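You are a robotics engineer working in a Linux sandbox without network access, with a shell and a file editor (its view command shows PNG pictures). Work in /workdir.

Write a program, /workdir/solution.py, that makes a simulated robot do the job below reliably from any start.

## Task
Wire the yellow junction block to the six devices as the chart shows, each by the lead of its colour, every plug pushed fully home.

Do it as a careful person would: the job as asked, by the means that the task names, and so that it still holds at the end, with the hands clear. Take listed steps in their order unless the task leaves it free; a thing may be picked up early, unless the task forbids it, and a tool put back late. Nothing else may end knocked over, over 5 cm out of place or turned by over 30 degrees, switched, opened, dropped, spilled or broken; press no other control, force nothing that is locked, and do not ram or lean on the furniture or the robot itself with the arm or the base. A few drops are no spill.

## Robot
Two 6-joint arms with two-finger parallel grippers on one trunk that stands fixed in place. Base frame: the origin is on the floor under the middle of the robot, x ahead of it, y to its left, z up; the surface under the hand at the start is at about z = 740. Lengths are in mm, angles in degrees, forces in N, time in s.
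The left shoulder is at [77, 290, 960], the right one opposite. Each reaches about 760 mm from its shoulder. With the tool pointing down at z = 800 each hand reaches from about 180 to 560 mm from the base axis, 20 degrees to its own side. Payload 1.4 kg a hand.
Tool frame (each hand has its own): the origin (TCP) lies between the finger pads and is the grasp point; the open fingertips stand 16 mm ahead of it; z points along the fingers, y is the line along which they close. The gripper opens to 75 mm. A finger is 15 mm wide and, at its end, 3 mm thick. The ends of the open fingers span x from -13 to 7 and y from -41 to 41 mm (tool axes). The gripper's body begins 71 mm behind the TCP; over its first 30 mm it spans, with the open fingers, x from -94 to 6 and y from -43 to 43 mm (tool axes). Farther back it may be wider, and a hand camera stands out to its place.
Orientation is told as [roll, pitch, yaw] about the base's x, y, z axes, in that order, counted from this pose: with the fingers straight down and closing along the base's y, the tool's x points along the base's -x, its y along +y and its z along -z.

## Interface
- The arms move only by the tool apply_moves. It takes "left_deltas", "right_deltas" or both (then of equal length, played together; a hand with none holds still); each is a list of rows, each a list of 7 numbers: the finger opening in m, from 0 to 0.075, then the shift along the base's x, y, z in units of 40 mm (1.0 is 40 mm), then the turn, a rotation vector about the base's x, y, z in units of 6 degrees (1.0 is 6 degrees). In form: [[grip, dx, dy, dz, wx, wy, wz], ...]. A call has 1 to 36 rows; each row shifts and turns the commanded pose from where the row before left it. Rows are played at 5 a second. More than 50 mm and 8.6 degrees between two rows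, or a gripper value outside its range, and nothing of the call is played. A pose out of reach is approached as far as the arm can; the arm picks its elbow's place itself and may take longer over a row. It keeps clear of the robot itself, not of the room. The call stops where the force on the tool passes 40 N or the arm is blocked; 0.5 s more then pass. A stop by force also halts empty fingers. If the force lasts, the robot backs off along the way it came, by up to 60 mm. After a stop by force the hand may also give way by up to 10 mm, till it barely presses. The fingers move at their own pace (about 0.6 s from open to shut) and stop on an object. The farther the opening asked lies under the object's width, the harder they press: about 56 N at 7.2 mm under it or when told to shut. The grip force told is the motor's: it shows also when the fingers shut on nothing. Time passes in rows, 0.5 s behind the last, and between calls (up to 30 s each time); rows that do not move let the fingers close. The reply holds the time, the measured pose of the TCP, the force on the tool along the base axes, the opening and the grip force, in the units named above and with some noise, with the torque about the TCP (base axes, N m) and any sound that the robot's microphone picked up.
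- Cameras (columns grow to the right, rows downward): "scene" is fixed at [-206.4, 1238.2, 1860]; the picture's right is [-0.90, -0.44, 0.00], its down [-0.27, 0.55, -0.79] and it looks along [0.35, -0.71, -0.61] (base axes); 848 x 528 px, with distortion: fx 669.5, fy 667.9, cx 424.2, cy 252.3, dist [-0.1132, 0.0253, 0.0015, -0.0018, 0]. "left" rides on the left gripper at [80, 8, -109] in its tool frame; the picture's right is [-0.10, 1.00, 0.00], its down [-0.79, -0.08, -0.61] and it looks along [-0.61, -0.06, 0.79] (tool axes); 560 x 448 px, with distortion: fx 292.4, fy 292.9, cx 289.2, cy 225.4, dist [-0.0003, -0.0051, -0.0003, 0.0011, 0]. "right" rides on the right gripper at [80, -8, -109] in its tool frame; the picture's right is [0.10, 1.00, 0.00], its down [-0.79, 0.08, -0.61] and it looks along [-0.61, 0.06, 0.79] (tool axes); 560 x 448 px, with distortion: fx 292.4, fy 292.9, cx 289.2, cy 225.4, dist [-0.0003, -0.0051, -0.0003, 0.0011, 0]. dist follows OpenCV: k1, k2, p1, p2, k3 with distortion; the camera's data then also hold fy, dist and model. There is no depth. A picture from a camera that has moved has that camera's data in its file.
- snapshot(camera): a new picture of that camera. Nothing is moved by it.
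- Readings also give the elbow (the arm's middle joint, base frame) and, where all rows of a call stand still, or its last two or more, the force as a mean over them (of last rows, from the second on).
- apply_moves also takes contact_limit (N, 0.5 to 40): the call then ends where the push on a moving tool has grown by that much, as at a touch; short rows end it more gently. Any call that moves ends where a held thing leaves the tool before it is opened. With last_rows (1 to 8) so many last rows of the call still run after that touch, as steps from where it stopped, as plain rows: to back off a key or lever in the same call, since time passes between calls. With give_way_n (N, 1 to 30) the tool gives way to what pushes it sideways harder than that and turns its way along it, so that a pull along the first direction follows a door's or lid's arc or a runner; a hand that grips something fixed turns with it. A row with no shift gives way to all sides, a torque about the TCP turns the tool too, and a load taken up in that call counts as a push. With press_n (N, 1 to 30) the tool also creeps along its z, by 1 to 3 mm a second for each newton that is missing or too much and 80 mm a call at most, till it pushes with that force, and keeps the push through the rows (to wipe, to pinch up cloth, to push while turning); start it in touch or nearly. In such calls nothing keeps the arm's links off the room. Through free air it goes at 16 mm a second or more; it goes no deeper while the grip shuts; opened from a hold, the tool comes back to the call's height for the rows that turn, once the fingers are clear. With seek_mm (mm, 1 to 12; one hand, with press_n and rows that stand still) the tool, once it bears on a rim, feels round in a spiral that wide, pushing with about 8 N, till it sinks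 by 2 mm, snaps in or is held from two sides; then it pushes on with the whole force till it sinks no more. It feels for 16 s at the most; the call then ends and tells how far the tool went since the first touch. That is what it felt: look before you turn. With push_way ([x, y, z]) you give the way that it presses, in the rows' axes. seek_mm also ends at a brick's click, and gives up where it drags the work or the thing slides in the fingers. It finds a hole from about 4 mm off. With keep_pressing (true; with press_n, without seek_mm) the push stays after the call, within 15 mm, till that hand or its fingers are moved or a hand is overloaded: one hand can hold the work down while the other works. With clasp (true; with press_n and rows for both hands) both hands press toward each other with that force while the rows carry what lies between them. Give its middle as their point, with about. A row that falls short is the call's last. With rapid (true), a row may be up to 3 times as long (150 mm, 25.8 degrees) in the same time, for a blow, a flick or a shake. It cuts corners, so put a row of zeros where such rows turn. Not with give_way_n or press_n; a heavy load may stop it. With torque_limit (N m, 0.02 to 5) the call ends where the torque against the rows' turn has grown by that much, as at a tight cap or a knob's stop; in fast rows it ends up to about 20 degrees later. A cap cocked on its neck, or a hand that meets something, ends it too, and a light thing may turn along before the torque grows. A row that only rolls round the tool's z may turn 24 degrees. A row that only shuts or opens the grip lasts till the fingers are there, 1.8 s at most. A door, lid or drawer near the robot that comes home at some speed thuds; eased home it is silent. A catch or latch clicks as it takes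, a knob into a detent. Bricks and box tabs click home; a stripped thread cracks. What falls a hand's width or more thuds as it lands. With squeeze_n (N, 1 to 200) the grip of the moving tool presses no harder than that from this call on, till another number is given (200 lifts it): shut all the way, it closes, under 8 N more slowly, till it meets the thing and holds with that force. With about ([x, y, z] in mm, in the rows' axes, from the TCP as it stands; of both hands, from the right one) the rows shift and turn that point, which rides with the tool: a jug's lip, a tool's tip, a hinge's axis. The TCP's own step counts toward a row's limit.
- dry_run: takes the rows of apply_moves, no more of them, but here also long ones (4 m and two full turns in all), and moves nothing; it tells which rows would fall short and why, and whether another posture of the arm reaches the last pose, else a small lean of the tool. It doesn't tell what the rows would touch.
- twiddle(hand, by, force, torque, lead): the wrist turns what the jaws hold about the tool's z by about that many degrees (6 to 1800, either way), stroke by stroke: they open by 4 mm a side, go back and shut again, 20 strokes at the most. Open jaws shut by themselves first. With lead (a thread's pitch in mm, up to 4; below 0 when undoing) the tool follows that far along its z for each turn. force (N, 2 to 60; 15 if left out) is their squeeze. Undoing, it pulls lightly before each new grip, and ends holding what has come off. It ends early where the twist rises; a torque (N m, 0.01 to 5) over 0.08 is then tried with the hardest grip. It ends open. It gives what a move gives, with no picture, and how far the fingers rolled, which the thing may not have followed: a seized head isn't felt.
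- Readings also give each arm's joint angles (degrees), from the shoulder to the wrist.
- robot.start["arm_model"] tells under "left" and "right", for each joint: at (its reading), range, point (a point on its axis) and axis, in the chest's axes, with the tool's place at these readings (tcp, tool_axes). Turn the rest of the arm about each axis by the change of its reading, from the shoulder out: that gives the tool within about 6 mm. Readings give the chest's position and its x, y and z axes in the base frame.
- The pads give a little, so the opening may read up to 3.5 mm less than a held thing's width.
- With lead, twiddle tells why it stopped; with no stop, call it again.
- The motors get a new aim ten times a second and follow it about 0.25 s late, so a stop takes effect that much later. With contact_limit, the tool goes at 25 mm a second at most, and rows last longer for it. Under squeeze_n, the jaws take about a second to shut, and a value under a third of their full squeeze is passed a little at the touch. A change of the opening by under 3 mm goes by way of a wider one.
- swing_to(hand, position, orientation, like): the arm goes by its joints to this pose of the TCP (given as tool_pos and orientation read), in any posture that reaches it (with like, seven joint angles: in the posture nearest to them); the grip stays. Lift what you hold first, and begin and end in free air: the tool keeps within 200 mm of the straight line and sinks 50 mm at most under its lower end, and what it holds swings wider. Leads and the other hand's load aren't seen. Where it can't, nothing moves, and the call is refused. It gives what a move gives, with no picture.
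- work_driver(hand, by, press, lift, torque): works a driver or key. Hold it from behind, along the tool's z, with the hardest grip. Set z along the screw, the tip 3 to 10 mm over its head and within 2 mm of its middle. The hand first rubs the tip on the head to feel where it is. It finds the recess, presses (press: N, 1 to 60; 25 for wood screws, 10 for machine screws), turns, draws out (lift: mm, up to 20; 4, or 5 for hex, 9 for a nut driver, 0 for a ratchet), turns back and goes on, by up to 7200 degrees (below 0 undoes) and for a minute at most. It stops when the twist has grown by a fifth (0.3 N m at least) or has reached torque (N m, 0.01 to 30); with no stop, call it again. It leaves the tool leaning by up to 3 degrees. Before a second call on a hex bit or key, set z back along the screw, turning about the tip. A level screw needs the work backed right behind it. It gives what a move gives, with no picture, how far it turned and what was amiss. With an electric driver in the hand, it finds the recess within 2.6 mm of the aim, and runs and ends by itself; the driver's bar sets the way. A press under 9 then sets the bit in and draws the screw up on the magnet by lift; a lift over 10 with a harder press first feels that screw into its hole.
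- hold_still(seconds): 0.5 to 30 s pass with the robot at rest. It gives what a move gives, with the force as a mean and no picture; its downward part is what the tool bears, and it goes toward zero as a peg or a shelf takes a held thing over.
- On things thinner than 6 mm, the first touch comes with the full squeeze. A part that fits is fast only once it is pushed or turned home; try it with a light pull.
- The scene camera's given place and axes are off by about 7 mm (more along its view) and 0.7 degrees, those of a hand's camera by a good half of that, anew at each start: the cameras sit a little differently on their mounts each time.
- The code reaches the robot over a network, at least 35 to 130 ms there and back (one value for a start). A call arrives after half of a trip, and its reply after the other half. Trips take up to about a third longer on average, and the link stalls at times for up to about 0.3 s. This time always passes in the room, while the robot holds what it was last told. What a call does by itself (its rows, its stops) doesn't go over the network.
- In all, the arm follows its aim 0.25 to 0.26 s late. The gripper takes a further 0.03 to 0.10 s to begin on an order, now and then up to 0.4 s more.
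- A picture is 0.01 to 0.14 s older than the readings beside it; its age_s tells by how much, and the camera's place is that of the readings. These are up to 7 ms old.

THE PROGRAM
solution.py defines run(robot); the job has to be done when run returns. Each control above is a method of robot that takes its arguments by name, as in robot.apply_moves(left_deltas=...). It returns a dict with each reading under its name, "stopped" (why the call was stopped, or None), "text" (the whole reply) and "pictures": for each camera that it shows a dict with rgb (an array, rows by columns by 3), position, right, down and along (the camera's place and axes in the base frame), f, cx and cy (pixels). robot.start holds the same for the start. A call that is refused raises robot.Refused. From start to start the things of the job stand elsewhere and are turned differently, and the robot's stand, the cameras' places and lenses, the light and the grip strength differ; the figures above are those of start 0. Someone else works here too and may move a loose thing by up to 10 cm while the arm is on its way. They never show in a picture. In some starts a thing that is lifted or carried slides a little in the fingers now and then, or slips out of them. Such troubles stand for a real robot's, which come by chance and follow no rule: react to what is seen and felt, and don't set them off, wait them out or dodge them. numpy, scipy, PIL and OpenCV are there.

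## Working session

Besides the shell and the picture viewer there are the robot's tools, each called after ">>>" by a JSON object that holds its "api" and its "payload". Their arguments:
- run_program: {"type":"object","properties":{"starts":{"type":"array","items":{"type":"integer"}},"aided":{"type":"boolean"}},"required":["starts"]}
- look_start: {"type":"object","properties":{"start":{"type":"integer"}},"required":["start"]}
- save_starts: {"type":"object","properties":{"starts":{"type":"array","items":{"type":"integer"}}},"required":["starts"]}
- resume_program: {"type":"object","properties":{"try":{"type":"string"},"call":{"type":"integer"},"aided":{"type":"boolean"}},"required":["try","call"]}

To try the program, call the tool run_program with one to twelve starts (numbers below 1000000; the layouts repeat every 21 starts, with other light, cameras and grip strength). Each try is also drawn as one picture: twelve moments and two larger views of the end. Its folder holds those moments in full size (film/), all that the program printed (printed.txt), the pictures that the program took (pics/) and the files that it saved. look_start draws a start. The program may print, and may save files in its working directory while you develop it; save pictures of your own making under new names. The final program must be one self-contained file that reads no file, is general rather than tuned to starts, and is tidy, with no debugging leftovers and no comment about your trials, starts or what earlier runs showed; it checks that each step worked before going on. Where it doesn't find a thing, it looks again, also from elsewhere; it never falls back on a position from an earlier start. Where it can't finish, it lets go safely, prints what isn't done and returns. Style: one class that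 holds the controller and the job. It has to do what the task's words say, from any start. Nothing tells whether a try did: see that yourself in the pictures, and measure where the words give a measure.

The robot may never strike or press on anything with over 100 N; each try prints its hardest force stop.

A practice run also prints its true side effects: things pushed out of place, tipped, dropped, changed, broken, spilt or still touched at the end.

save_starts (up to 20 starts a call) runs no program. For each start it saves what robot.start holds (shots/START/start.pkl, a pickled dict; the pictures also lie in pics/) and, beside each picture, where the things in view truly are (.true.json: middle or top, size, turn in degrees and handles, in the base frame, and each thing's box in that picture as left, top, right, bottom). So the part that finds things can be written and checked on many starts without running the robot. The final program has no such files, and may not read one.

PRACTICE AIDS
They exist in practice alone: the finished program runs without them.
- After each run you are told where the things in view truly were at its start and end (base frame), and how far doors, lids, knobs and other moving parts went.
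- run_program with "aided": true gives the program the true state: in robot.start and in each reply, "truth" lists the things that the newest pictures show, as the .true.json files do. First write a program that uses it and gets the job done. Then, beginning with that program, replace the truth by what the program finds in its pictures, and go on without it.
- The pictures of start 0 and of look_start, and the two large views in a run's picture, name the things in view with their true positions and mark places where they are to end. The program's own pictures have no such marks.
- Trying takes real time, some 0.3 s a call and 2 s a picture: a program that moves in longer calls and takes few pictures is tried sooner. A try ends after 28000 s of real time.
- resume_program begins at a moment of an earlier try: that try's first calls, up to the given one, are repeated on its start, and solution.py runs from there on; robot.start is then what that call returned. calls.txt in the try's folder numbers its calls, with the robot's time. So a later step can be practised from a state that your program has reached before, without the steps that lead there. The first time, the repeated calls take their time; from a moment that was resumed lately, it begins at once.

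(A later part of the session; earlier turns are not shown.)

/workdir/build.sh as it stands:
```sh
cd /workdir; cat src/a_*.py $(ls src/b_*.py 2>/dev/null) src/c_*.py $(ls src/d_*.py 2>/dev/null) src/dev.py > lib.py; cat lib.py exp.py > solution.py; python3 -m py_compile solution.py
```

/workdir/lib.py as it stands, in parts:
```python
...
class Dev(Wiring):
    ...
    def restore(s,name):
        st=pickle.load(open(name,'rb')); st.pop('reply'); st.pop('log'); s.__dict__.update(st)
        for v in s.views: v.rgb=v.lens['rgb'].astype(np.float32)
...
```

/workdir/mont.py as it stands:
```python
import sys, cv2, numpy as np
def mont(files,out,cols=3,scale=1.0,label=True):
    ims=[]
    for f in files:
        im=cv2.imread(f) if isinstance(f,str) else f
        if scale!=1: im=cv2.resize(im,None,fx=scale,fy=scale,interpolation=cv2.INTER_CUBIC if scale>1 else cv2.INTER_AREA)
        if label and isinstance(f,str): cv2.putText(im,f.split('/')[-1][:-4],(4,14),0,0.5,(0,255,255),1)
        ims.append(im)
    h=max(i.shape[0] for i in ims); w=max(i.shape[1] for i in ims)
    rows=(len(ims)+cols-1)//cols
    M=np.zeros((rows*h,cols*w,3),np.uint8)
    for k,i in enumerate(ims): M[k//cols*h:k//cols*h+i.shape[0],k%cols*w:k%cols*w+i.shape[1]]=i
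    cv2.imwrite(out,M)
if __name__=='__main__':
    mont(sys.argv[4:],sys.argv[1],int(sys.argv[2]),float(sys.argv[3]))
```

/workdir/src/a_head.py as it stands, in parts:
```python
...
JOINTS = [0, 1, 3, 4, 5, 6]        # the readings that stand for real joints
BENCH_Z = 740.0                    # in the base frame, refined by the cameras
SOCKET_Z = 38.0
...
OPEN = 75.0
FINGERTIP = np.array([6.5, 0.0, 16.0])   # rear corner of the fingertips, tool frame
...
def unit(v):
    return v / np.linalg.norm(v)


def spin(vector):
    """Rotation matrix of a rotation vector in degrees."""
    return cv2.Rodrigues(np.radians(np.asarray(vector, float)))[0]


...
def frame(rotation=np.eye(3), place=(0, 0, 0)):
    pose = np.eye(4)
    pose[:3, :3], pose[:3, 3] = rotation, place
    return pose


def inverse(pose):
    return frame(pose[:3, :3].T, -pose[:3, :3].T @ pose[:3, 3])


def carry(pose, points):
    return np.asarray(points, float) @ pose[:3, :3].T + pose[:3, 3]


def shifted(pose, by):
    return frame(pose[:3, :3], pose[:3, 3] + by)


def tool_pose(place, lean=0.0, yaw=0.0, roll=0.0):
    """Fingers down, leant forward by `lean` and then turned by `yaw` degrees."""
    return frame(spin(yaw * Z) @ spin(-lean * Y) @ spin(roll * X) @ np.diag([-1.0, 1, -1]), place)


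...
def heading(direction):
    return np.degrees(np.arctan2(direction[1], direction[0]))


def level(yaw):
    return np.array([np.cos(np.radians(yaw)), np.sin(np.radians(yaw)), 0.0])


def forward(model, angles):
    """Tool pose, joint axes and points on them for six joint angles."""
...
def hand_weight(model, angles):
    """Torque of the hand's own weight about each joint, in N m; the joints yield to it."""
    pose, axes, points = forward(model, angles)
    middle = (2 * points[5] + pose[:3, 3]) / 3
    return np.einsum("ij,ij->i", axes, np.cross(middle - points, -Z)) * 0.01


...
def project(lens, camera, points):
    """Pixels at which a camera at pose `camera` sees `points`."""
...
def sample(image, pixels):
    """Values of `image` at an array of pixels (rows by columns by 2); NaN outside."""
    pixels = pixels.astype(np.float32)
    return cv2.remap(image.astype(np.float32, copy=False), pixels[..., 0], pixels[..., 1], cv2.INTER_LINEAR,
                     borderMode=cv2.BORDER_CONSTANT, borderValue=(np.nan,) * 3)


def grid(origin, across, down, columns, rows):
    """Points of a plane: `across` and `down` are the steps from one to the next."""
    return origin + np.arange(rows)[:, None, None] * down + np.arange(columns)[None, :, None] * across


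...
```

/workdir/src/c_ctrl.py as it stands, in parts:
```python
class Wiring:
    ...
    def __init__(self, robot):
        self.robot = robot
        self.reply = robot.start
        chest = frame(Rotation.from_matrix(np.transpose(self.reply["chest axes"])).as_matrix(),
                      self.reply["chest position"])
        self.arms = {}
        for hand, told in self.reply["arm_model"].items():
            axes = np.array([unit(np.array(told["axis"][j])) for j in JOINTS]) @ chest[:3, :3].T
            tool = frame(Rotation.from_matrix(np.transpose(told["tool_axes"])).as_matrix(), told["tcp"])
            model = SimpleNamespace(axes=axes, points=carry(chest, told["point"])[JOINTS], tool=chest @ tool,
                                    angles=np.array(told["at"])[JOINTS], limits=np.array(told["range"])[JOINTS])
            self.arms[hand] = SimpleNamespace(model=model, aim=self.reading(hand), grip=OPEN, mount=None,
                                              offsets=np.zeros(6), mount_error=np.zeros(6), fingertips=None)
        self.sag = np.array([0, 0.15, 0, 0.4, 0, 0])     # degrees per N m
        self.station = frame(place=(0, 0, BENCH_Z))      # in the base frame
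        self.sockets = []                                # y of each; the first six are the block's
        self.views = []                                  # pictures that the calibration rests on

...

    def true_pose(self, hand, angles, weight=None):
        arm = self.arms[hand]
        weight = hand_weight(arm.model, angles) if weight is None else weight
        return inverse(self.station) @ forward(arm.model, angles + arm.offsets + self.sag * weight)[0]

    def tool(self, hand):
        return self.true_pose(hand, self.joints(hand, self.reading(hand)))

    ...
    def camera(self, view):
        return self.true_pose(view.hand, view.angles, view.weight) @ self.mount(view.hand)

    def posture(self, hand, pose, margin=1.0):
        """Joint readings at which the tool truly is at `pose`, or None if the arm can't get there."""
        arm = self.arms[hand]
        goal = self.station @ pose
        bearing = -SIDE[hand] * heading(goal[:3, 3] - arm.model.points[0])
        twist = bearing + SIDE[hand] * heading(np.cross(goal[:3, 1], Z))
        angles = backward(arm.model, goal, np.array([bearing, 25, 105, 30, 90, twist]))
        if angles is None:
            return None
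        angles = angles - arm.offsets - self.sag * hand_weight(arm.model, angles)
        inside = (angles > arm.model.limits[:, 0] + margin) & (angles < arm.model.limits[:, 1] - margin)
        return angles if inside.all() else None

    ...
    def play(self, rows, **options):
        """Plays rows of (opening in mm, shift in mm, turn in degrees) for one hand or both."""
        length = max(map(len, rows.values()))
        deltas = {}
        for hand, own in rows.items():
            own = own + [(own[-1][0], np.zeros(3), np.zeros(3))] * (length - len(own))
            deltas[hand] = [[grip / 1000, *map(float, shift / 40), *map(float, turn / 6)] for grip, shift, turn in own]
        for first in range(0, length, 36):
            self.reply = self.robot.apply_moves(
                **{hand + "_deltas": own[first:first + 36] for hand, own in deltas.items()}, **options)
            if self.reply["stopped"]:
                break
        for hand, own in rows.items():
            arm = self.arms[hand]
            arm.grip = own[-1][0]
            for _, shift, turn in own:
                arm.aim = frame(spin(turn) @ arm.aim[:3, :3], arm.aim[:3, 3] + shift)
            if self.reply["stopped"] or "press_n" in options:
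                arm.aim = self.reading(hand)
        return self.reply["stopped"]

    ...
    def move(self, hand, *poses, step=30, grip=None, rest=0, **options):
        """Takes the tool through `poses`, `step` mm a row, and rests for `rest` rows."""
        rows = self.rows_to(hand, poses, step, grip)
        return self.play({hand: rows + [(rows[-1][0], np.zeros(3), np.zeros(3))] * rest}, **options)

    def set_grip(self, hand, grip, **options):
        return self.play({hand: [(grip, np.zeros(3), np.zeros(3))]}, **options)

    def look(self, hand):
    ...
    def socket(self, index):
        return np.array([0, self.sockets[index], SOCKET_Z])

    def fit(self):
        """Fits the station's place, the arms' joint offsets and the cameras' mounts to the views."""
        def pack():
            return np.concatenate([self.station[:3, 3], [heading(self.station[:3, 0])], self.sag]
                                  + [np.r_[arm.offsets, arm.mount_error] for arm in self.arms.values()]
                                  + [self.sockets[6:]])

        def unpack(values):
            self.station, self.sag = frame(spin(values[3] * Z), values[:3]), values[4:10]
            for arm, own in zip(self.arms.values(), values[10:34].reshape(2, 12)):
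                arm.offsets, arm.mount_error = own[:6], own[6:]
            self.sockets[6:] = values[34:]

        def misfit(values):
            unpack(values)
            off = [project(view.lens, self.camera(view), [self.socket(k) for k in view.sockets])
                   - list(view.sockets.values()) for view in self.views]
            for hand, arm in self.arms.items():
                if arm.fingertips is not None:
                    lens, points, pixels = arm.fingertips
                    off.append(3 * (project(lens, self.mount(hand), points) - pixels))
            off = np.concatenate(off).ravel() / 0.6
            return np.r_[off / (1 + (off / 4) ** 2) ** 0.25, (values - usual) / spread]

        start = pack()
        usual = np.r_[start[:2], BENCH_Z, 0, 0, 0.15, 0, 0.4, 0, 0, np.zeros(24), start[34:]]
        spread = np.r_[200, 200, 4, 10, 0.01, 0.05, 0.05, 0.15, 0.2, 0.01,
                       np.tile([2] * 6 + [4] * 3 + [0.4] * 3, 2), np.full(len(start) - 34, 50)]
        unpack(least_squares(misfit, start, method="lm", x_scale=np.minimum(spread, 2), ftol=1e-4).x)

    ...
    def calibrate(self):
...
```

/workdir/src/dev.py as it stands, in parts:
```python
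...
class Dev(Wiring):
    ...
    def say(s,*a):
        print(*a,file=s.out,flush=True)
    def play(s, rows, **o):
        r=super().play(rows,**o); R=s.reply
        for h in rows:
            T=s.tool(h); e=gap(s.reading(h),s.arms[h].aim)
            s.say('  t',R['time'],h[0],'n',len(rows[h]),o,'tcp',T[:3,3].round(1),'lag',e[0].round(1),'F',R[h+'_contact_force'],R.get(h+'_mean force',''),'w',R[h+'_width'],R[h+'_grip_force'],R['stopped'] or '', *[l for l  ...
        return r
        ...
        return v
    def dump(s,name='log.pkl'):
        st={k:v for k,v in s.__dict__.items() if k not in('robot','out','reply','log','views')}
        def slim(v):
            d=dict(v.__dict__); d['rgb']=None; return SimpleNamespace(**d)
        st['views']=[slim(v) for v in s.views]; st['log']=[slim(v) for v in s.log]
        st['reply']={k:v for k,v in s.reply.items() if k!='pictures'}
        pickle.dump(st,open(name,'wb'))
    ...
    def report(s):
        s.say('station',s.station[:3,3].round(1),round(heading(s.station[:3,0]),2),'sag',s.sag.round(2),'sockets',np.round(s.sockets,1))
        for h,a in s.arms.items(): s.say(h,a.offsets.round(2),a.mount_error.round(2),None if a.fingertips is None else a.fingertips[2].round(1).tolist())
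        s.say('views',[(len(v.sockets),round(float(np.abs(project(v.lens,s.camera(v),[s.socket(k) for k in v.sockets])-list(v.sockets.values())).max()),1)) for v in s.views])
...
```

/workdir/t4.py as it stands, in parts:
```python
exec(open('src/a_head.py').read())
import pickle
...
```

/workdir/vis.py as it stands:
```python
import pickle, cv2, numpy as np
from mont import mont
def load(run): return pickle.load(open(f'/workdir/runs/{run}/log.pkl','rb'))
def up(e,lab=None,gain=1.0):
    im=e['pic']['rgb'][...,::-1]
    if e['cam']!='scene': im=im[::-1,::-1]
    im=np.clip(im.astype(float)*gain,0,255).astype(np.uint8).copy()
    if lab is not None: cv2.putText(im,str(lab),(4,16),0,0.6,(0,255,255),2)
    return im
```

View /workdir/tmp/a.png

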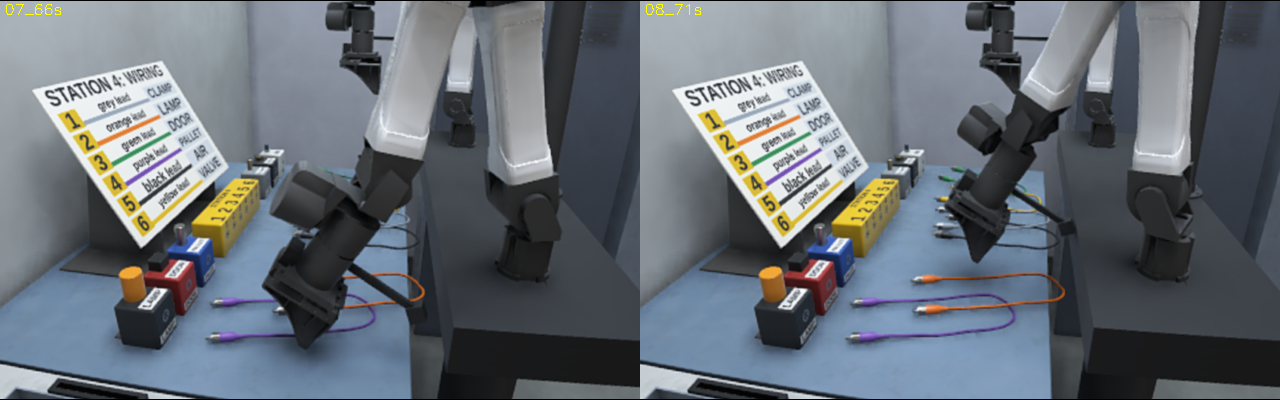

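```bash
cd /workdir; cat > t5.py <<'E'
exec(open('lib.py').read())
import re
def off(run,name='cal.pkl'):
    d=Dev.__new__(Dev); d.out=open('/dev/stdout','w'); d.restore(f'runs/{run}/{name}'); return d
src=open('src/c_ctrl.py').read()
for run in ['005_start0','005_start9']:
    d=off(run)
    T=[]
    for l in open(f'runs/{run}/dev.txt'):
        m=re.match(r'TOUCH \((-?\d+), (-?330)\) \[(.*)\]',l)
        if m:
            p=np.array(m[3].split(),float); h='left' if p[1]>0 else 'right'; P=tool_pose((0,0,0),30); P[:3,3]=p-carry(P,FINGERTIP); T.append((h,d.posture(h,P)))
    for zs,sg in [(4,1),(0.1,1),(0.1,5)]:
        ns={}; exec(open('src/a_head.py').read()+src.replace('200, 200, 4, 10, 0.01, 0.05, 0.05, 0.15, 0.2, 0.01',f'200, 200, {zs}, 10, *({sg}*np.array([0.01, 0.05, 0.05, 0.15, 0.2, 0.01]))'),ns)
        ns['Wiring'].fit(d); ns['Wiring'].fit(d)
        r=np.concatenate([project(v.lens,d.camera(v),[d.socket(k) for k in v.sockets])-list(v.sockets.values()) for v in d.views])
        print(run,zs,sg,d.station[:3,3].round(1),d.sag.round(2),'rms',r.std(0).round(2),'touch',[round(carry(d.true_pose(h,q),FINGERTIP)[2],1) for h,q in T], np.round(sorted(d.sockets[6:]),1))
        print('   ',[np.r_[a.offsets,a.mount_error].round(1).tolist() for a in d.arms.values()])
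E
python3 t5.py | sed 's/np.float64//g'
```

```text
005_start0 4 1 [526.9  17.6 731.7] [ 0.    0.11 -0.06  0.51  0.34  0.  ] rms [0.7  0.39] touch [(1.2), (3.1), (1.7), (4.5)] [-345.9 -268.7 -191.4  191.3  268.4  345.8]
    [[1.2, 0.7, -0.4, -0.2, 1.0, -0.5, -1.7, -4.6, -0.0, -0.0, -0.5, -0.1], [-1.2, 0.8, 0.2, 1.4, -0.4, 1.7, 3.3, 5.7, 7.7, 0.5, 0.1, -0.5]]
005_start0 0.1 1 [524.8  17.9 739.9] [ 0.    0.28 -0.11  0.34  0.49  0.  ] rms [0.92 0.49] touch [(-0.5), (-0.1), (-0.3), (0.9)] [-345.3 -267.9 -191.3  191.1  267.9  344.8]
    [[1.2, -1.1, -0.4, 1.0, 0.9, -0.6, -1.8, -5.2, -0.3, -0.3, -0.5, -0.1], [-1.2, -1.0, 0.4, 2.3, -0.5, 1.5, 3.4, 5.1, 7.3, 0.3, 0.0, -0.5]]
005_start0 0.1 5 [524.1  18.  739.9] [ 0.    0.32 -0.18  0.42  0.92  0.  ] rms [0.91 0.49] touch [(-0.3), (-0.0), (-0.1), (1.0)] [-345.3 -268.  -191.4  191.2  267.8  344.8]
    [[1.2, -1.4, -0.1, 1.1, 0.9, -0.6, -1.8, -5.3, -0.2, -0.3, -0.5, -0.0], [-1.1, -1.3, 0.7, 2.4, -0.5, 1.5, 3.4, 5.1, 7.4, 0.3, 0.0, -0.5]]
005_start9 4 1 [536.8  25.5 732.6] [0.   0.2  0.   0.37 0.67 0.  ] rms [0.65 0.41] touch [(1.5), (3.9), (1.3), (6.2)] [-345.1 -267.6 -190.8  191.1  268.3  346.1]
    [[-0.8, 0.5, -0.9, -0.6, -0.9, 0.1, 1.2, 0.1, 3.0, 0.1, -0.8, -0.4], [-0.7, 0.1, -0.2, -1.6, -1.2, 1.6, -0.9, -0.6, 9.2, 0.4, 0.1, 0.0]]
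005_start9 0.1 1 [535.   25.8 739.9] [ 0.    0.36 -0.07  0.25  0.77  0.  ] rms [0.73 0.54] touch [(-0.0), (1.1), (-0.2), (3.4)] [-344.6 -267.1 -190.6  190.9  267.6  345.3]
    [[-0.7, -1.2, -0.6, 0.2, -0.9, 0.1, 1.1, -0.3, 2.7, -0.1, -0.7, -0.4], [-0.7, -1.5, -0.0, -0.7, -1.3, 1.4, -0.9, -0.8, 8.8, 0.3, 0.1, 0.0]]
005_start9 0.1 5 [534.   26.  739.9] [ 0.    0.4  -0.13  0.3   1.57  0.  ] rms [0.7  0.53] touch [(0.3), (1.2), (0.1), (3.6)] [-344.7 -267.3 -190.7  191.   267.6  345.3]
    [[-0.7, -1.5, -0.4, 0.5, -0.9, 0.2, 1.2, -0.7, 2.9, -0.3, -0.8, -0.4], [-0.6, -1.9, 0.2, -0.5, -1.2, 1.5, -1.0, -1.1, 9.0, 0.2, 0.2, 0.0]]
```

```bash
cd /workdir; cat > t4.py <<'E'
exec(open('src/a_head.py').read())
import pickle,sys
from vis import load
np.set_printoptions(precision=2,suppress=True,linewidth=200)
def fullw(m,q):
    T,ax,pt=forward(m,q); tcp=T[:3,3]; com=[(pt[1]+pt[2])/2,(pt[2]+pt[3])/2,pt[4],(pt[5]*2+tcp)/3]; ms=[1.2,1.0,0.6,0.8]; first=[1,2,3,5]
    return np.array([sum(ax[j]@np.cross(c-pt[j],[0,0,-9.81*mm]) for c,mm,f in zip(com,ms,first) if f>=j)/1000 for j in range(6)])
for run,(mod,Ms,V) in pickle.load(open('tmp/obs.pkl','rb')).items():
  L=load(run)['log']
  for v in V:
      v['w']=fullw(mod[v['h']],v['q']); h=v['h']; i=v['i']
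      prev=np.array(L[i-1]['read'][h+'_joint angles'])[JOINTS] if i not in (0,22) else v['q']
      v['d']=np.tanh((v['q']-prev)/1.0)
  for mode in ('dir','dir+base','dir+sin','dir+base+sin','dir+tilt'):
    def cam(x,v):
        k=4+12*(v['h']=='right'); e=x[k:k+12]; r=v['h']=='right'; q=np.radians(v['q'])
        sag=x[28:34]*v['w']+x[34:40]*v['d']+('sin' in mode)*(x[52+6*r:58+6*r]*np.sin(q)+x[64+6*r:70+6*r]*np.cos(q))
        m=mod[v['h']]; T=forward(m,v['q']+e[:6]+sag)[0]
        if 'base' in mode: T=shifted(T,x[40+6*r:43+6*r]*3)
        if 'tilt' in mode: T=frame(place=m.points[0])@frame(spin(x[43+6*r:46+6*r]/2))@frame(place=-m.points[0])@T
        return inverse(frame(spin(x[3]*Z),x[:3]+[525,0,740]))@T@Ms[v['h']]@frame(spin(e[9:]),e[6:9])
    def rv(x,v): return project(v['lens'],cam(x,v),np.c_[0*v['ys'],v['ys'],0*v['ys']+38])-v['uv']
    def res(x): return np.concatenate([rv(x,v).ravel() for v in V])
    sd=np.r_[50,50,.1,5,np.tile([2]*6+[4]*3+[.4]*3,2),[.5]*6,[.2]*6,[2]*12,[1.]*24]
    s=least_squares(lambda x:np.r_[res(x)/0.4,x/sd],np.zeros(76),method='lm',ftol=1e-4); x=s.x
    print(run,mode,'rms',res(x).reshape(-1,2).std(0),'sag',x[28:34],'' if mode=='dir' else x[40:52] if 'sin' not in mode else '')
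E
python3 t4.py
```

```text
004_start5 dir rms [0.54 0.34] sag [ 0.    0.07  0.02  0.54 -0.4   0.01] 
004_start5 dir+base rms [0.52 0.33] sag [ 0.    0.07  0.02  0.7   0.18 -0.  ] [-1.05 -0.07  1.57  0.    0.    0.    1.06  0.01  1.3   0.    0.    0.  ]
004_start5 dir+sin rms [0.42 0.25] sag [ 0.    0.12 -0.12  0.47 -0.18  0.02] 
004_start5 dir+base+sin rms [0.42 0.24] sag [ 0.    0.14 -0.14  0.45 -0.21  0.02] 
004_start5 dir+tilt rms [0.51 0.29] sag [ 0.    0.07  0.03  0.81  0.55 -0.  ] [ 0.    0.    0.   -0.22 -1.56 -0.93  0.    0.    0.    0.52 -1.73 -0.99]
004_start0 dir rms [0.58 0.36] sag [ 0.    0.07  0.03  0.15 -0.87  0.01] 
004_start0 dir+base rms [0.48 0.26] sag [ 0.    0.07  0.03  0.43 -0.02  0.02] [-0.41 -0.15  3.25  0.    0.    0.    0.41  0.03  0.12  0.    0.    0.  ]
004_start0 dir+sin rms [0.42 0.21] sag [ 0.    0.13 -0.09 -0.02  0.17  0.03] 
004_start0 dir+base+sin rms [0.39 0.19] sag [0.   0.01 0.05 0.12 0.3  0.03] 
004_start0 dir+tilt rms [0.48 0.26] sag [ 0.    0.06  0.03  0.42 -0.02  0.02] [ 0.    0.    0.   -0.19 -2.51 -0.57  0.    0.    0.   -0.18  0.02 -0.51]
004_start9 dir rms [0.53 0.28] sag [ 0.    0.06  0.03  0.22 -0.99  0.05] 
004_start9 dir+base rms [0.48 0.23] sag [ 0.    0.04  0.03  0.36 -0.36  0.05] [ 0.23  0.76  1.76  0.    0.    0.   -0.26 -0.9   2.14  0.    0.    0.  ]
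004_start9 dir+sin rms [0.37 0.22] sag [ 0.    0.12 -0.06  0.14  0.03  0.02] 
004_start9 dir+base+sin rms [0.34 0.2 ] sag [ 0.   -0.02  0.09  0.3   0.21  0.02] 
004_start9 dir+tilt rms [0.48 0.23] sag [ 0.    0.05  0.02  0.32 -0.69  0.05] [ 0.    0.    0.    0.31 -0.76  0.16  0.    0.    0.   -0.41 -1.05  0.13]
```

```bash
cd /workdir; python3 - <<'E'
s=open('src/c_ctrl.py').read()
s=s.replace("offsets=np.zeros(6), mount_error","offsets=np.zeros(12), mount_error")
s=s.replace('''    def true_pose(self, hand, angles, weight=None):
        arm = self.arms[hand]
        weight = hand_weight(arm.model, angles) if weight is None else weight
        return inverse(self.station) @ forward(arm.model, angles + arm.offsets + self.sag * weight)[0]
''','''    def joint_error(self, hand, angles, weight=None):
        """How far the joints truly stand from their readings."""
        arm = self.arms[hand]
        weight = hand_weight(arm.model, angles) if weight is None else weight
        return arm.offsets[:6] + arm.offsets[6:] * (angles - USUAL_POSTURE) / 50 + self.sag * weight

    def true_pose(self, hand, angles, weight=None):
        angles = angles + self.joint_error(hand, angles, weight)
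        return inverse(self.station) @ forward(self.arms[hand].model, angles)[0]
''')
s=s.replace("np.array([bearing, 25, 105, 30, 90, twist])","np.r_[bearing, USUAL_POSTURE[1:5], twist]")
s=s.replace("angles = angles - arm.offsets - self.sag * hand_weight(arm.model, angles)","angles = angles - self.joint_error(hand, angles - self.joint_error(hand, angles))")
s=s.replace("values[10:34].reshape(2, 12)","values[10:46].reshape(2, 18)").replace("own[:6], own[6:]","own[:12], own[12:]").replace("values[34:]","values[46:]").replace("start[34:]","start[46:]").replace("np.zeros(24)","np.zeros(36)").replace("len(start) - 34","len(start) - 46")
s=s.replace("[2] * 6 + [4] * 3","[2] * 6 + [0.4] * 6 + [4] * 3").replace("200, 200, 4, 10","200, 200, 0.3, 10").replace("0, 0.15, 0, 0.4, 0, 0","0, 0.25, 0, 0.4, 0.4, 0")
s=s.replace('''            if self.reply["stopped"]:
                break
''','''            cut_short = self.reply["stopped"] or ("out of reach" if "out of reach" in self.reply["text"] else None)
            if cut_short:
                break
''').replace('''if self.reply["stopped"] or "press_n" in options:''','''if cut_short or "press_n" in options:''').replace('''        return self.reply["stopped"]''','''        return cut_short''')
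open('src/c_ctrl.py','w').write(s)
s=open('src/a_head.py').read()
s=s.replace("BENCH_Z =","USUAL_POSTURE = np.array([20.0, 25, 105, 30, 95, 20])\nBENCH_Z =",1)
open('src/a_head.py','w').write(s)
s=open('src/dev.py').read()
s=s.replace("if not l.startswith(('left_','right_','chest','time','left joints','right joints'))","if not l.startswith(('left_','right_','chest','time','left joints','right joints','stopped'))").replace("R['stopped'] or ''","(R['stopped'] or '')[:110]")
s=s.replace("    def dump(s","""    def truth(s):
        r=s.robot.snapshot(camera='scene'); out=[]
        for t in r.get('truth',[]):
            if 'plug' in t['name']:
                out.append((t['name'].split()[0],carry(inverse(s.station),t['centre']),t['yaw']+90-heading(s.station[:3,0]),t['tilt']))
        return out
    def dump(s""")
open('src/dev.py','w').write(s)
E
cat > exp.py <<'E'
def run(robot):
    d=Dev(robot)
    try:
        d.calibrate(); d.report(); d.dump('cal.pkl')
        tr=d.truth(); d.say([(n,p.round(1).tolist(),round(y),t) for n,p,y,t in tr])
        n,c,yaw,_=min([t for t in tr if t[0]=='orange'],key=lambda t:t[1][1])
        h='left'; LEAN=25
        G=tool_pose((0,0,0),LEAN,yaw); G[:3,3]=c*(1,1,0)-7*level(yaw)-carry(G,FINGERTIP)
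        d.move(h,shifted(G,70*Z),shifted(G,25*Z),grip=30,rest=2); d.look(h,'above')
        d.move(h,shifted(G,6*Z)); d.move(h,shifted(G,-5*Z),step=1,contact_limit=3); d.look(h,'down')
        d.say('tip',carry(d.tool(h),FINGERTIP).round(1))
        d.set_grip(h,0); d.look(h,'shut')
        H=inverse(d.tool(h))@frame(spin(yaw*Z),c*(1,1,0)+7*Z); d.say('plug in hand',H.round(3))
        d.move(h,shifted(G,50*Z),rest=2); d.look(h,'lifted')
        P=frame(place=d.socket(1)-(27+25)*X)@inverse(H)
        d.move(h,P,rest=2); d.look(h,'pre')
        d.move('right',tool_pose((-70,-110,95),40,80),grip=OPEN,rest=2); d.look('right','side')
        tr=d.truth(); d.say([(n,p.round(1).tolist(),round(y),t) for n,p,y,t in tr if n=='orange'], 'model',(d.tool(h)@H)[:3,3].round(1))
        d.H=H
    finally:
        d.dump()
E
sh build.sh
```

```text
(no output)
```

>>> {"api": "run_program", "payload": {"starts": [9], "aided": true}}

```text
start 9: the program ran to its end; ended at 75 s after 51 calls; force stops 0; side effects: orange lead b is still touched; picture: runs/006_start9/film.png
truly, at the start (base frame, mm): grey lead middle [282.0, -62.0, 744.0]; grey plug middle [406.0, -1.0, 747.0], turned -82.0 degrees; grey plug middle [419.0, -84.0, 747.0], turned -82.0 degrees; orange lead middle [262.0, 207.0, 744.0]; orange plug middle [376.0, 284.0, 747.0], turned -74.0 degrees; orange plug middle [401.0, 203.0, 747.0], turned -74.0 degrees; green lead middle [329.0, -267.0, 744.0]; green plug middle [460.0, -284.0, 747.0], turned -118.0 degrees; green plug middle [438.0, -363.0, 747.0], turned -114.0 degrees; purple lead middle [338.0, 283.0, 743.0]; purple plug middle [452.0, 362.0, 747.0], turned -73.0 degrees; purple plug middle [477.0, 282.0, 747.0], turned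 -73.0 degrees; black lead middle [263.0, 8.0, 743.0]; black plug middle [400.0, 39.0, 747.0], turned -96.0 degrees; black plug middle [389.0, -47.0, 747.0], turned -90.0 degrees; yellow lead middle [294.0, -164.0, 745.0]
truly, at the end (base frame, mm): grey lead middle [282.0, -62.0, 744.0]; grey plug middle [406.0, -1.0, 747.0], turned -82.0 degrees; grey plug middle [419.0, -84.0, 747.0], turned -82.0 degrees; orange lead middle [316.0, 140.0, 752.0]; orange plug middle [378.0, 282.0, 747.0], turned -60.0 degrees; orange plug middle [483.0, 83.0, 779.0], turned -90.0 degrees; green lead middle [329.0, -267.0, 744.0]; green plug middle [438.0, -363.0, 747.0], turned -114.0 degrees; purple lead middle [338.0, 283.0, 743.0]; purple plug middle [452.0, 362.0, 747.0], turned -73.0 degrees; purple plug middle [477.0, 282.0, 747.0], turned -73.0 degrees; black lead middle [263.0, 8.0, 743.0]; black plug middle [400.0, 39.0, 747.0], turned -96.0 degrees; black plug middle [389.0, -47.0, 747.0], turned -90.0 degrees; yellow lead middle [294.0, -164.0, 745.0]; yellow plug middle [436.0, -141.0, 747.0], turned -96.0 degrees
```

```bash
cd /workdir; cat > dv.py <<'E'
exec(open('/workdir/lib.py').read())
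from mont import mont
def off(run,name='log.pkl'):
    st=pickle.load(open(f'/workdir/runs/{run}/{name}','rb'))
    d=Dev.__new__(Dev); d.out=open('/dev/stdout','w'); d.__dict__.update(st)
    return d
def get(d,i):
    v=d.log[i]; v.rgb=v.lens['rgb'].astype(np.float32); return v
def upimg(v,lab=None,box=None,s=1,gamma=0.7):
    im=(np.clip((v.lens['rgb'][::-1,::-1,::-1]/255.)**gamma*1.1,0,1)*255).astype(np.uint8)
    if box: im=im[box[1]:box[3],box[0]:box[2]]
    im=cv2.resize(im,None,fx=s,fy=s,interpolation=cv2.INTER_CUBIC)
    if lab is not None: cv2.putText(im,str(lab),(4,18),0,0.6,(0,255,255),2)
    return im
E
sed -n '/^station/,$p' runs/006_start9/dev.txt | cut -c1-330 | sed 's/np.float64//g'; python3 - <<'E'
from dv import *
d=off('006_start9')
mont([upimg(v,v.tag,(170,130,390,350),2.6) for v in d.log[-6:-1]]+[upimg(d.log[-1],'side',(170,150,390,370),2.6)],'tmp/a.png',3)
E
```

```text
(no output)
```

View /workdir/tmp/a.png

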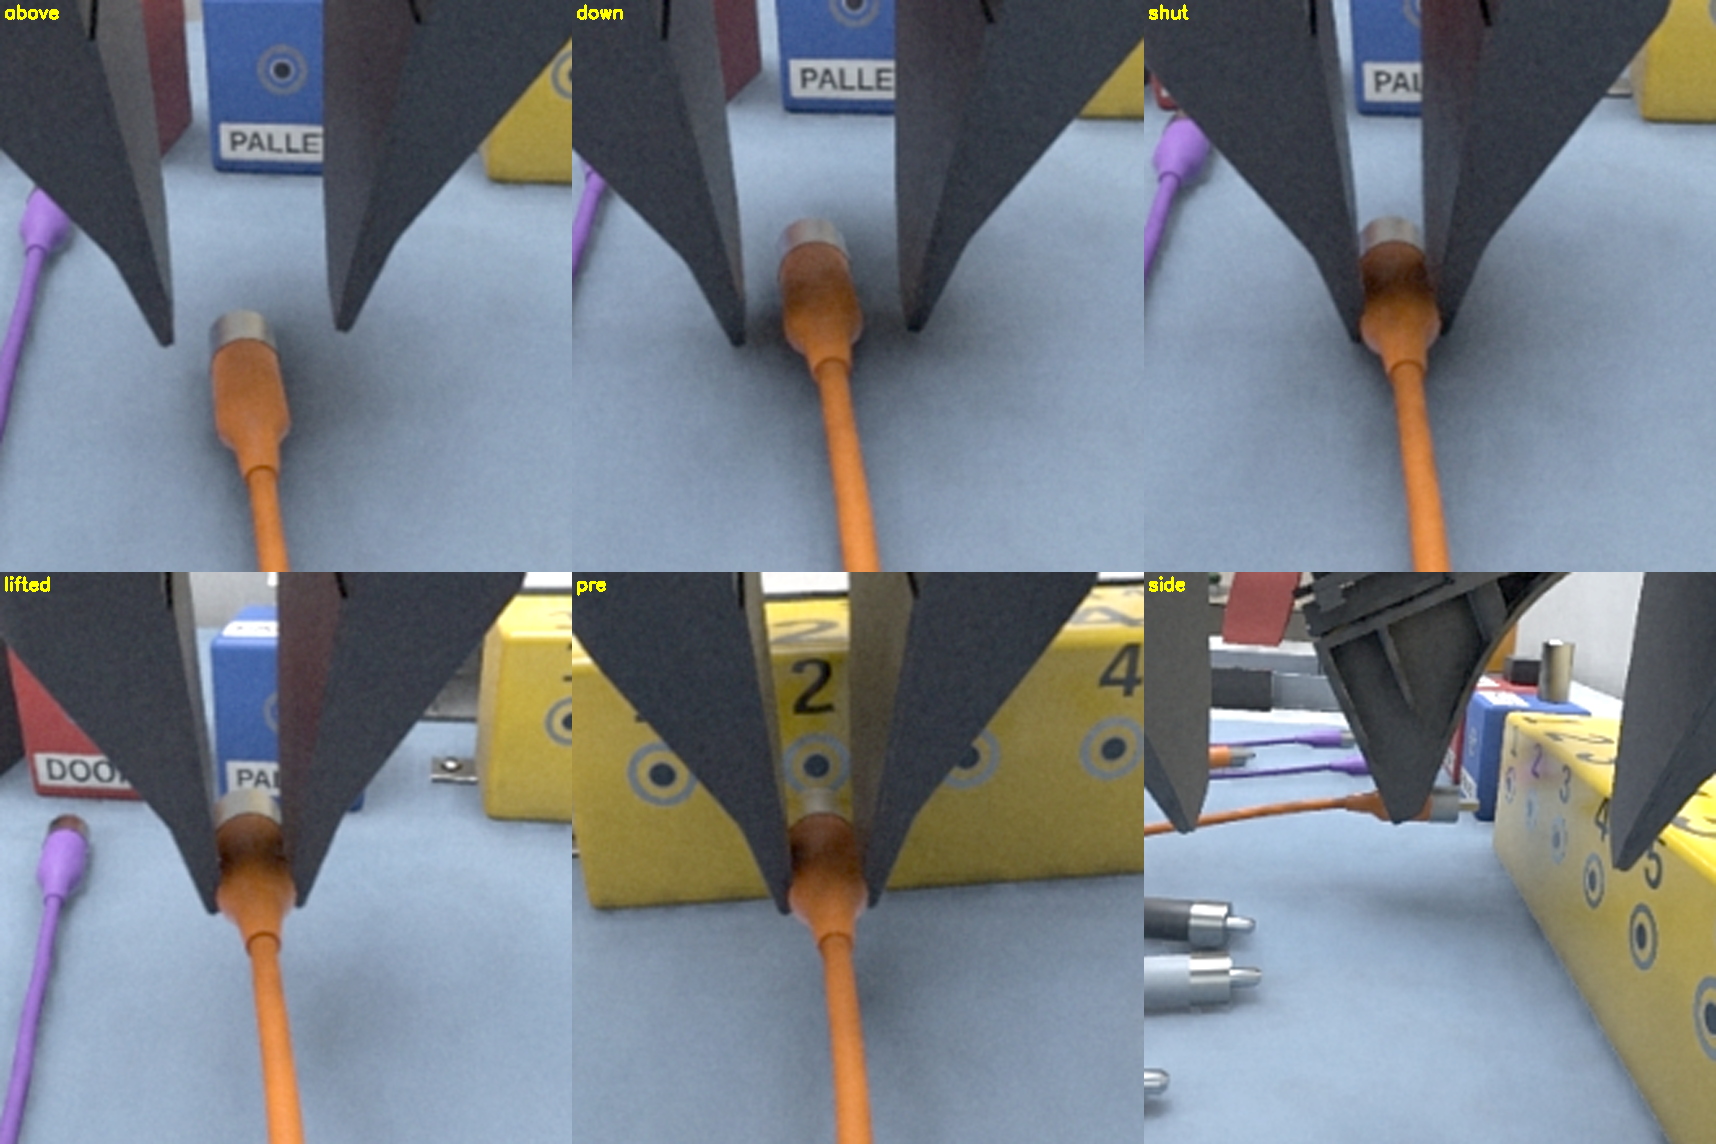

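```bash
cd /workdir; ls runs/006_start9; grep -a -n "station" runs/006_start9/dev.txt | head -3; tail -n 22 runs/006_start9/dev.txt | cut -c1-330 | sed 's/np.float64//g'; tail -3 runs/006_start9/calls.txt;  python3 - <<'E'
from dv import *
d=off('006_start9'); v=get(d,-1); cam=d.camera(v)
ims=[]
for c,yaw in [((400,39),-96),((406,-1),-82),((419,-84),-82)]:
    c=carry(inverse(d.station),(*c,747)); a=level(yaw+90-heading(d.station[:3,0])); n=unit(np.cross(a,c-cam[:3,3])); n*=np.sign(n[2]); s=16
    im=np.nan_to_num(sample(v.rgb,project(v.lens,cam,grid(c-45*a+11*n,a/s,-n/s,80*s,22*s))))[...,::-1].astype(np.uint8).copy()
    for k in range(0,80,5): cv2.line(im,(k*s,0),(k*s,12),(0,0,255)); cv2.putText(im,str(k-45),(k*s,24),0,.45,(0,0,255))
    ims.append(im)
mont(ims,'tmp/a.png',1)
E
```

```text
(no output)
```

View /workdir/tmp/a.png

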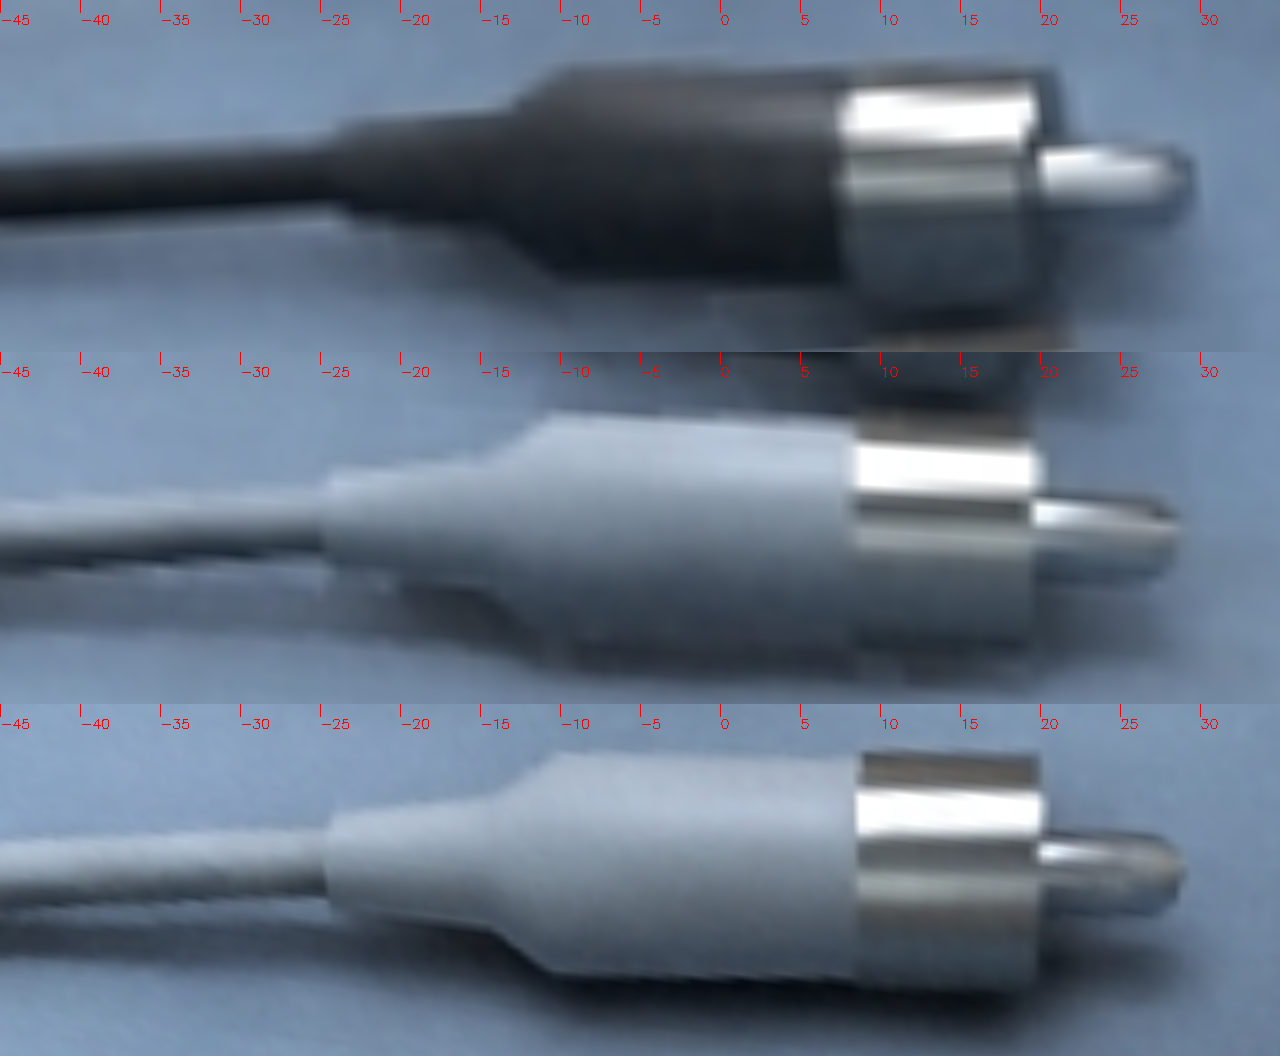

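```bash
cd /workdir; sed -i "s#d.out=open('/dev/stdout','w')#d.out=sys.stdout#; 1i import sys" dv.py; sed -n '/^station/,$p' runs/006_start9/dev.txt | cut -c1-300 | sed 's/np.float64//g'; tail -4 runs/006_start9/calls.txt
```

```text
station [532.7  27.4 739.6] 0.2 sag [ 0.    0.25 -0.06  0.1   0.42  0.  ] sockets [  95.    57.    19.   -19.   -57.   -95.   267.3  190.8 -267.3 -190.7 -344.3  345. ]
left [-0.74 -1.36  0.21  0.13 -0.92  0.34  0.19  0.12 -0.14 -0.21 -0.23 -0.27] [ 1.36 -0.78  2.75 -0.33 -0.75 -0.23] [[212.5, 193.5], [372.8, 180.2]]
right [-0.3  -1.57  0.72 -0.99 -0.98  1.65 -0.02  0.06 -0.39 -0.32 -0.32 -0.42] [-1.78 -0.57  9.59  0.43  0.45  0.05] [[205.2, 182.5], [373.6, 197.0]]
views [(10, 1.4), (9, 1.1), (5, 0.4), (7, 0.9), (6, 1.7), (5, 0.8), (8, 0.6), (9, 1.3), (10, 0.9), (9, 0.9), (5, 1.0), (7, 0.5), (7, 1.0), (4, 1.2), (8, 0.4), (9, 0.7)]
[('grey', [-126.8, -27.9, 7.4], 8, 90), ('grey', [-114.1, -111.0, 7.4], 8, 90), ('orange', [-155.9, 257.2, 7.4], 16, 90), ('orange', [-131.1, 176.1, 7.4], 16, 90), ('green', [-73.8, -311.1, 7.4], -28, 90), ('green', [-96.1, -390.1, 7.4], -24, 90), ('purple', [-79.6, 334.9, 7.4], 17, 90), ('purple', 
  t 63.7 l n 13 {} tcp [-138.7  175.1   40.9] lag [-0.  -1.1  1.4] F [0.8, -0.2, 1.6] [-0.01, 0.2, 0.9] w 30.4 0.1 
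LOOK 16 left above
  t 64.6 l n 1 {} tcp [-139.   174.8   21.6] lag [ 0.3 -0.9  1.6] F [0.0, 0.2, 1.7]  w 30.4 0.0 
  t 66.2 l n 11 {'contact_limit': 3} tcp [-139.5  174.6   18.5] lag [0. 0. 0.] F [0.5, -1.3, 2.4]  w 30.2 0.1 stopped in row 5 (left hand): the force on the tool changed by as much as was asked; the commanded pose now li
LOOK 17 left down
tip [-138.7  174.9    1.2]
  t 67.3 l n 1 {} tcp [-138.3  175.5   18.9] lag [-1.2 -0.8 -0.4] F [0.6, 0.1, 0.2] [0.2, -0.57, 0.54] w 12.6 50.4 
LOOK 18 left shut
plug in hand [[-0.906 -0.003 -0.423 -1.323]
 [-0.004  1.     0.001 -1.385]
 [ 0.423  0.003 -0.906 13.744]
 [ 0.     0.     0.     1.   ]]
  t 68.8 l n 4 {} tcp [-138.4  174.6   66.4] lag [-0.4 -0.7  0.9] F [0.4, -0.4, -1.4] [0.02, -0.2, -1.36] w 12.6 51.2 
LOOK 19 left lifted
  t 70.9 l n 7 {} tcp [-56.7  59.1  50. ] lag [-2.3 -0.7 -0.1] F [2.1, -1.5, -1.5] [-1.88, 1.1, 0.14] w 12.6 50.5 
LOOK 20 left pre
  t 75.0 r n 17 {} tcp [ -69.8 -109.    92.1] lag [-0.2 -1.   2.9] F [-2.8, -0.6, 0.5] [-2.95, -0.93, 0.51] w 75.0 0.1 
LOOK 21 right side
[('orange', [-153.9, 255.1, 7.4], 30, 90), ('orange', [-49.6, 55.8, 39.4], 0, 92)] model [-49.7  57.7  37.9]
48 71.0 s snapshot
49 75.0 s apply_moves
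50 75.1 s snapshot
51 75.2 s snapshot
```

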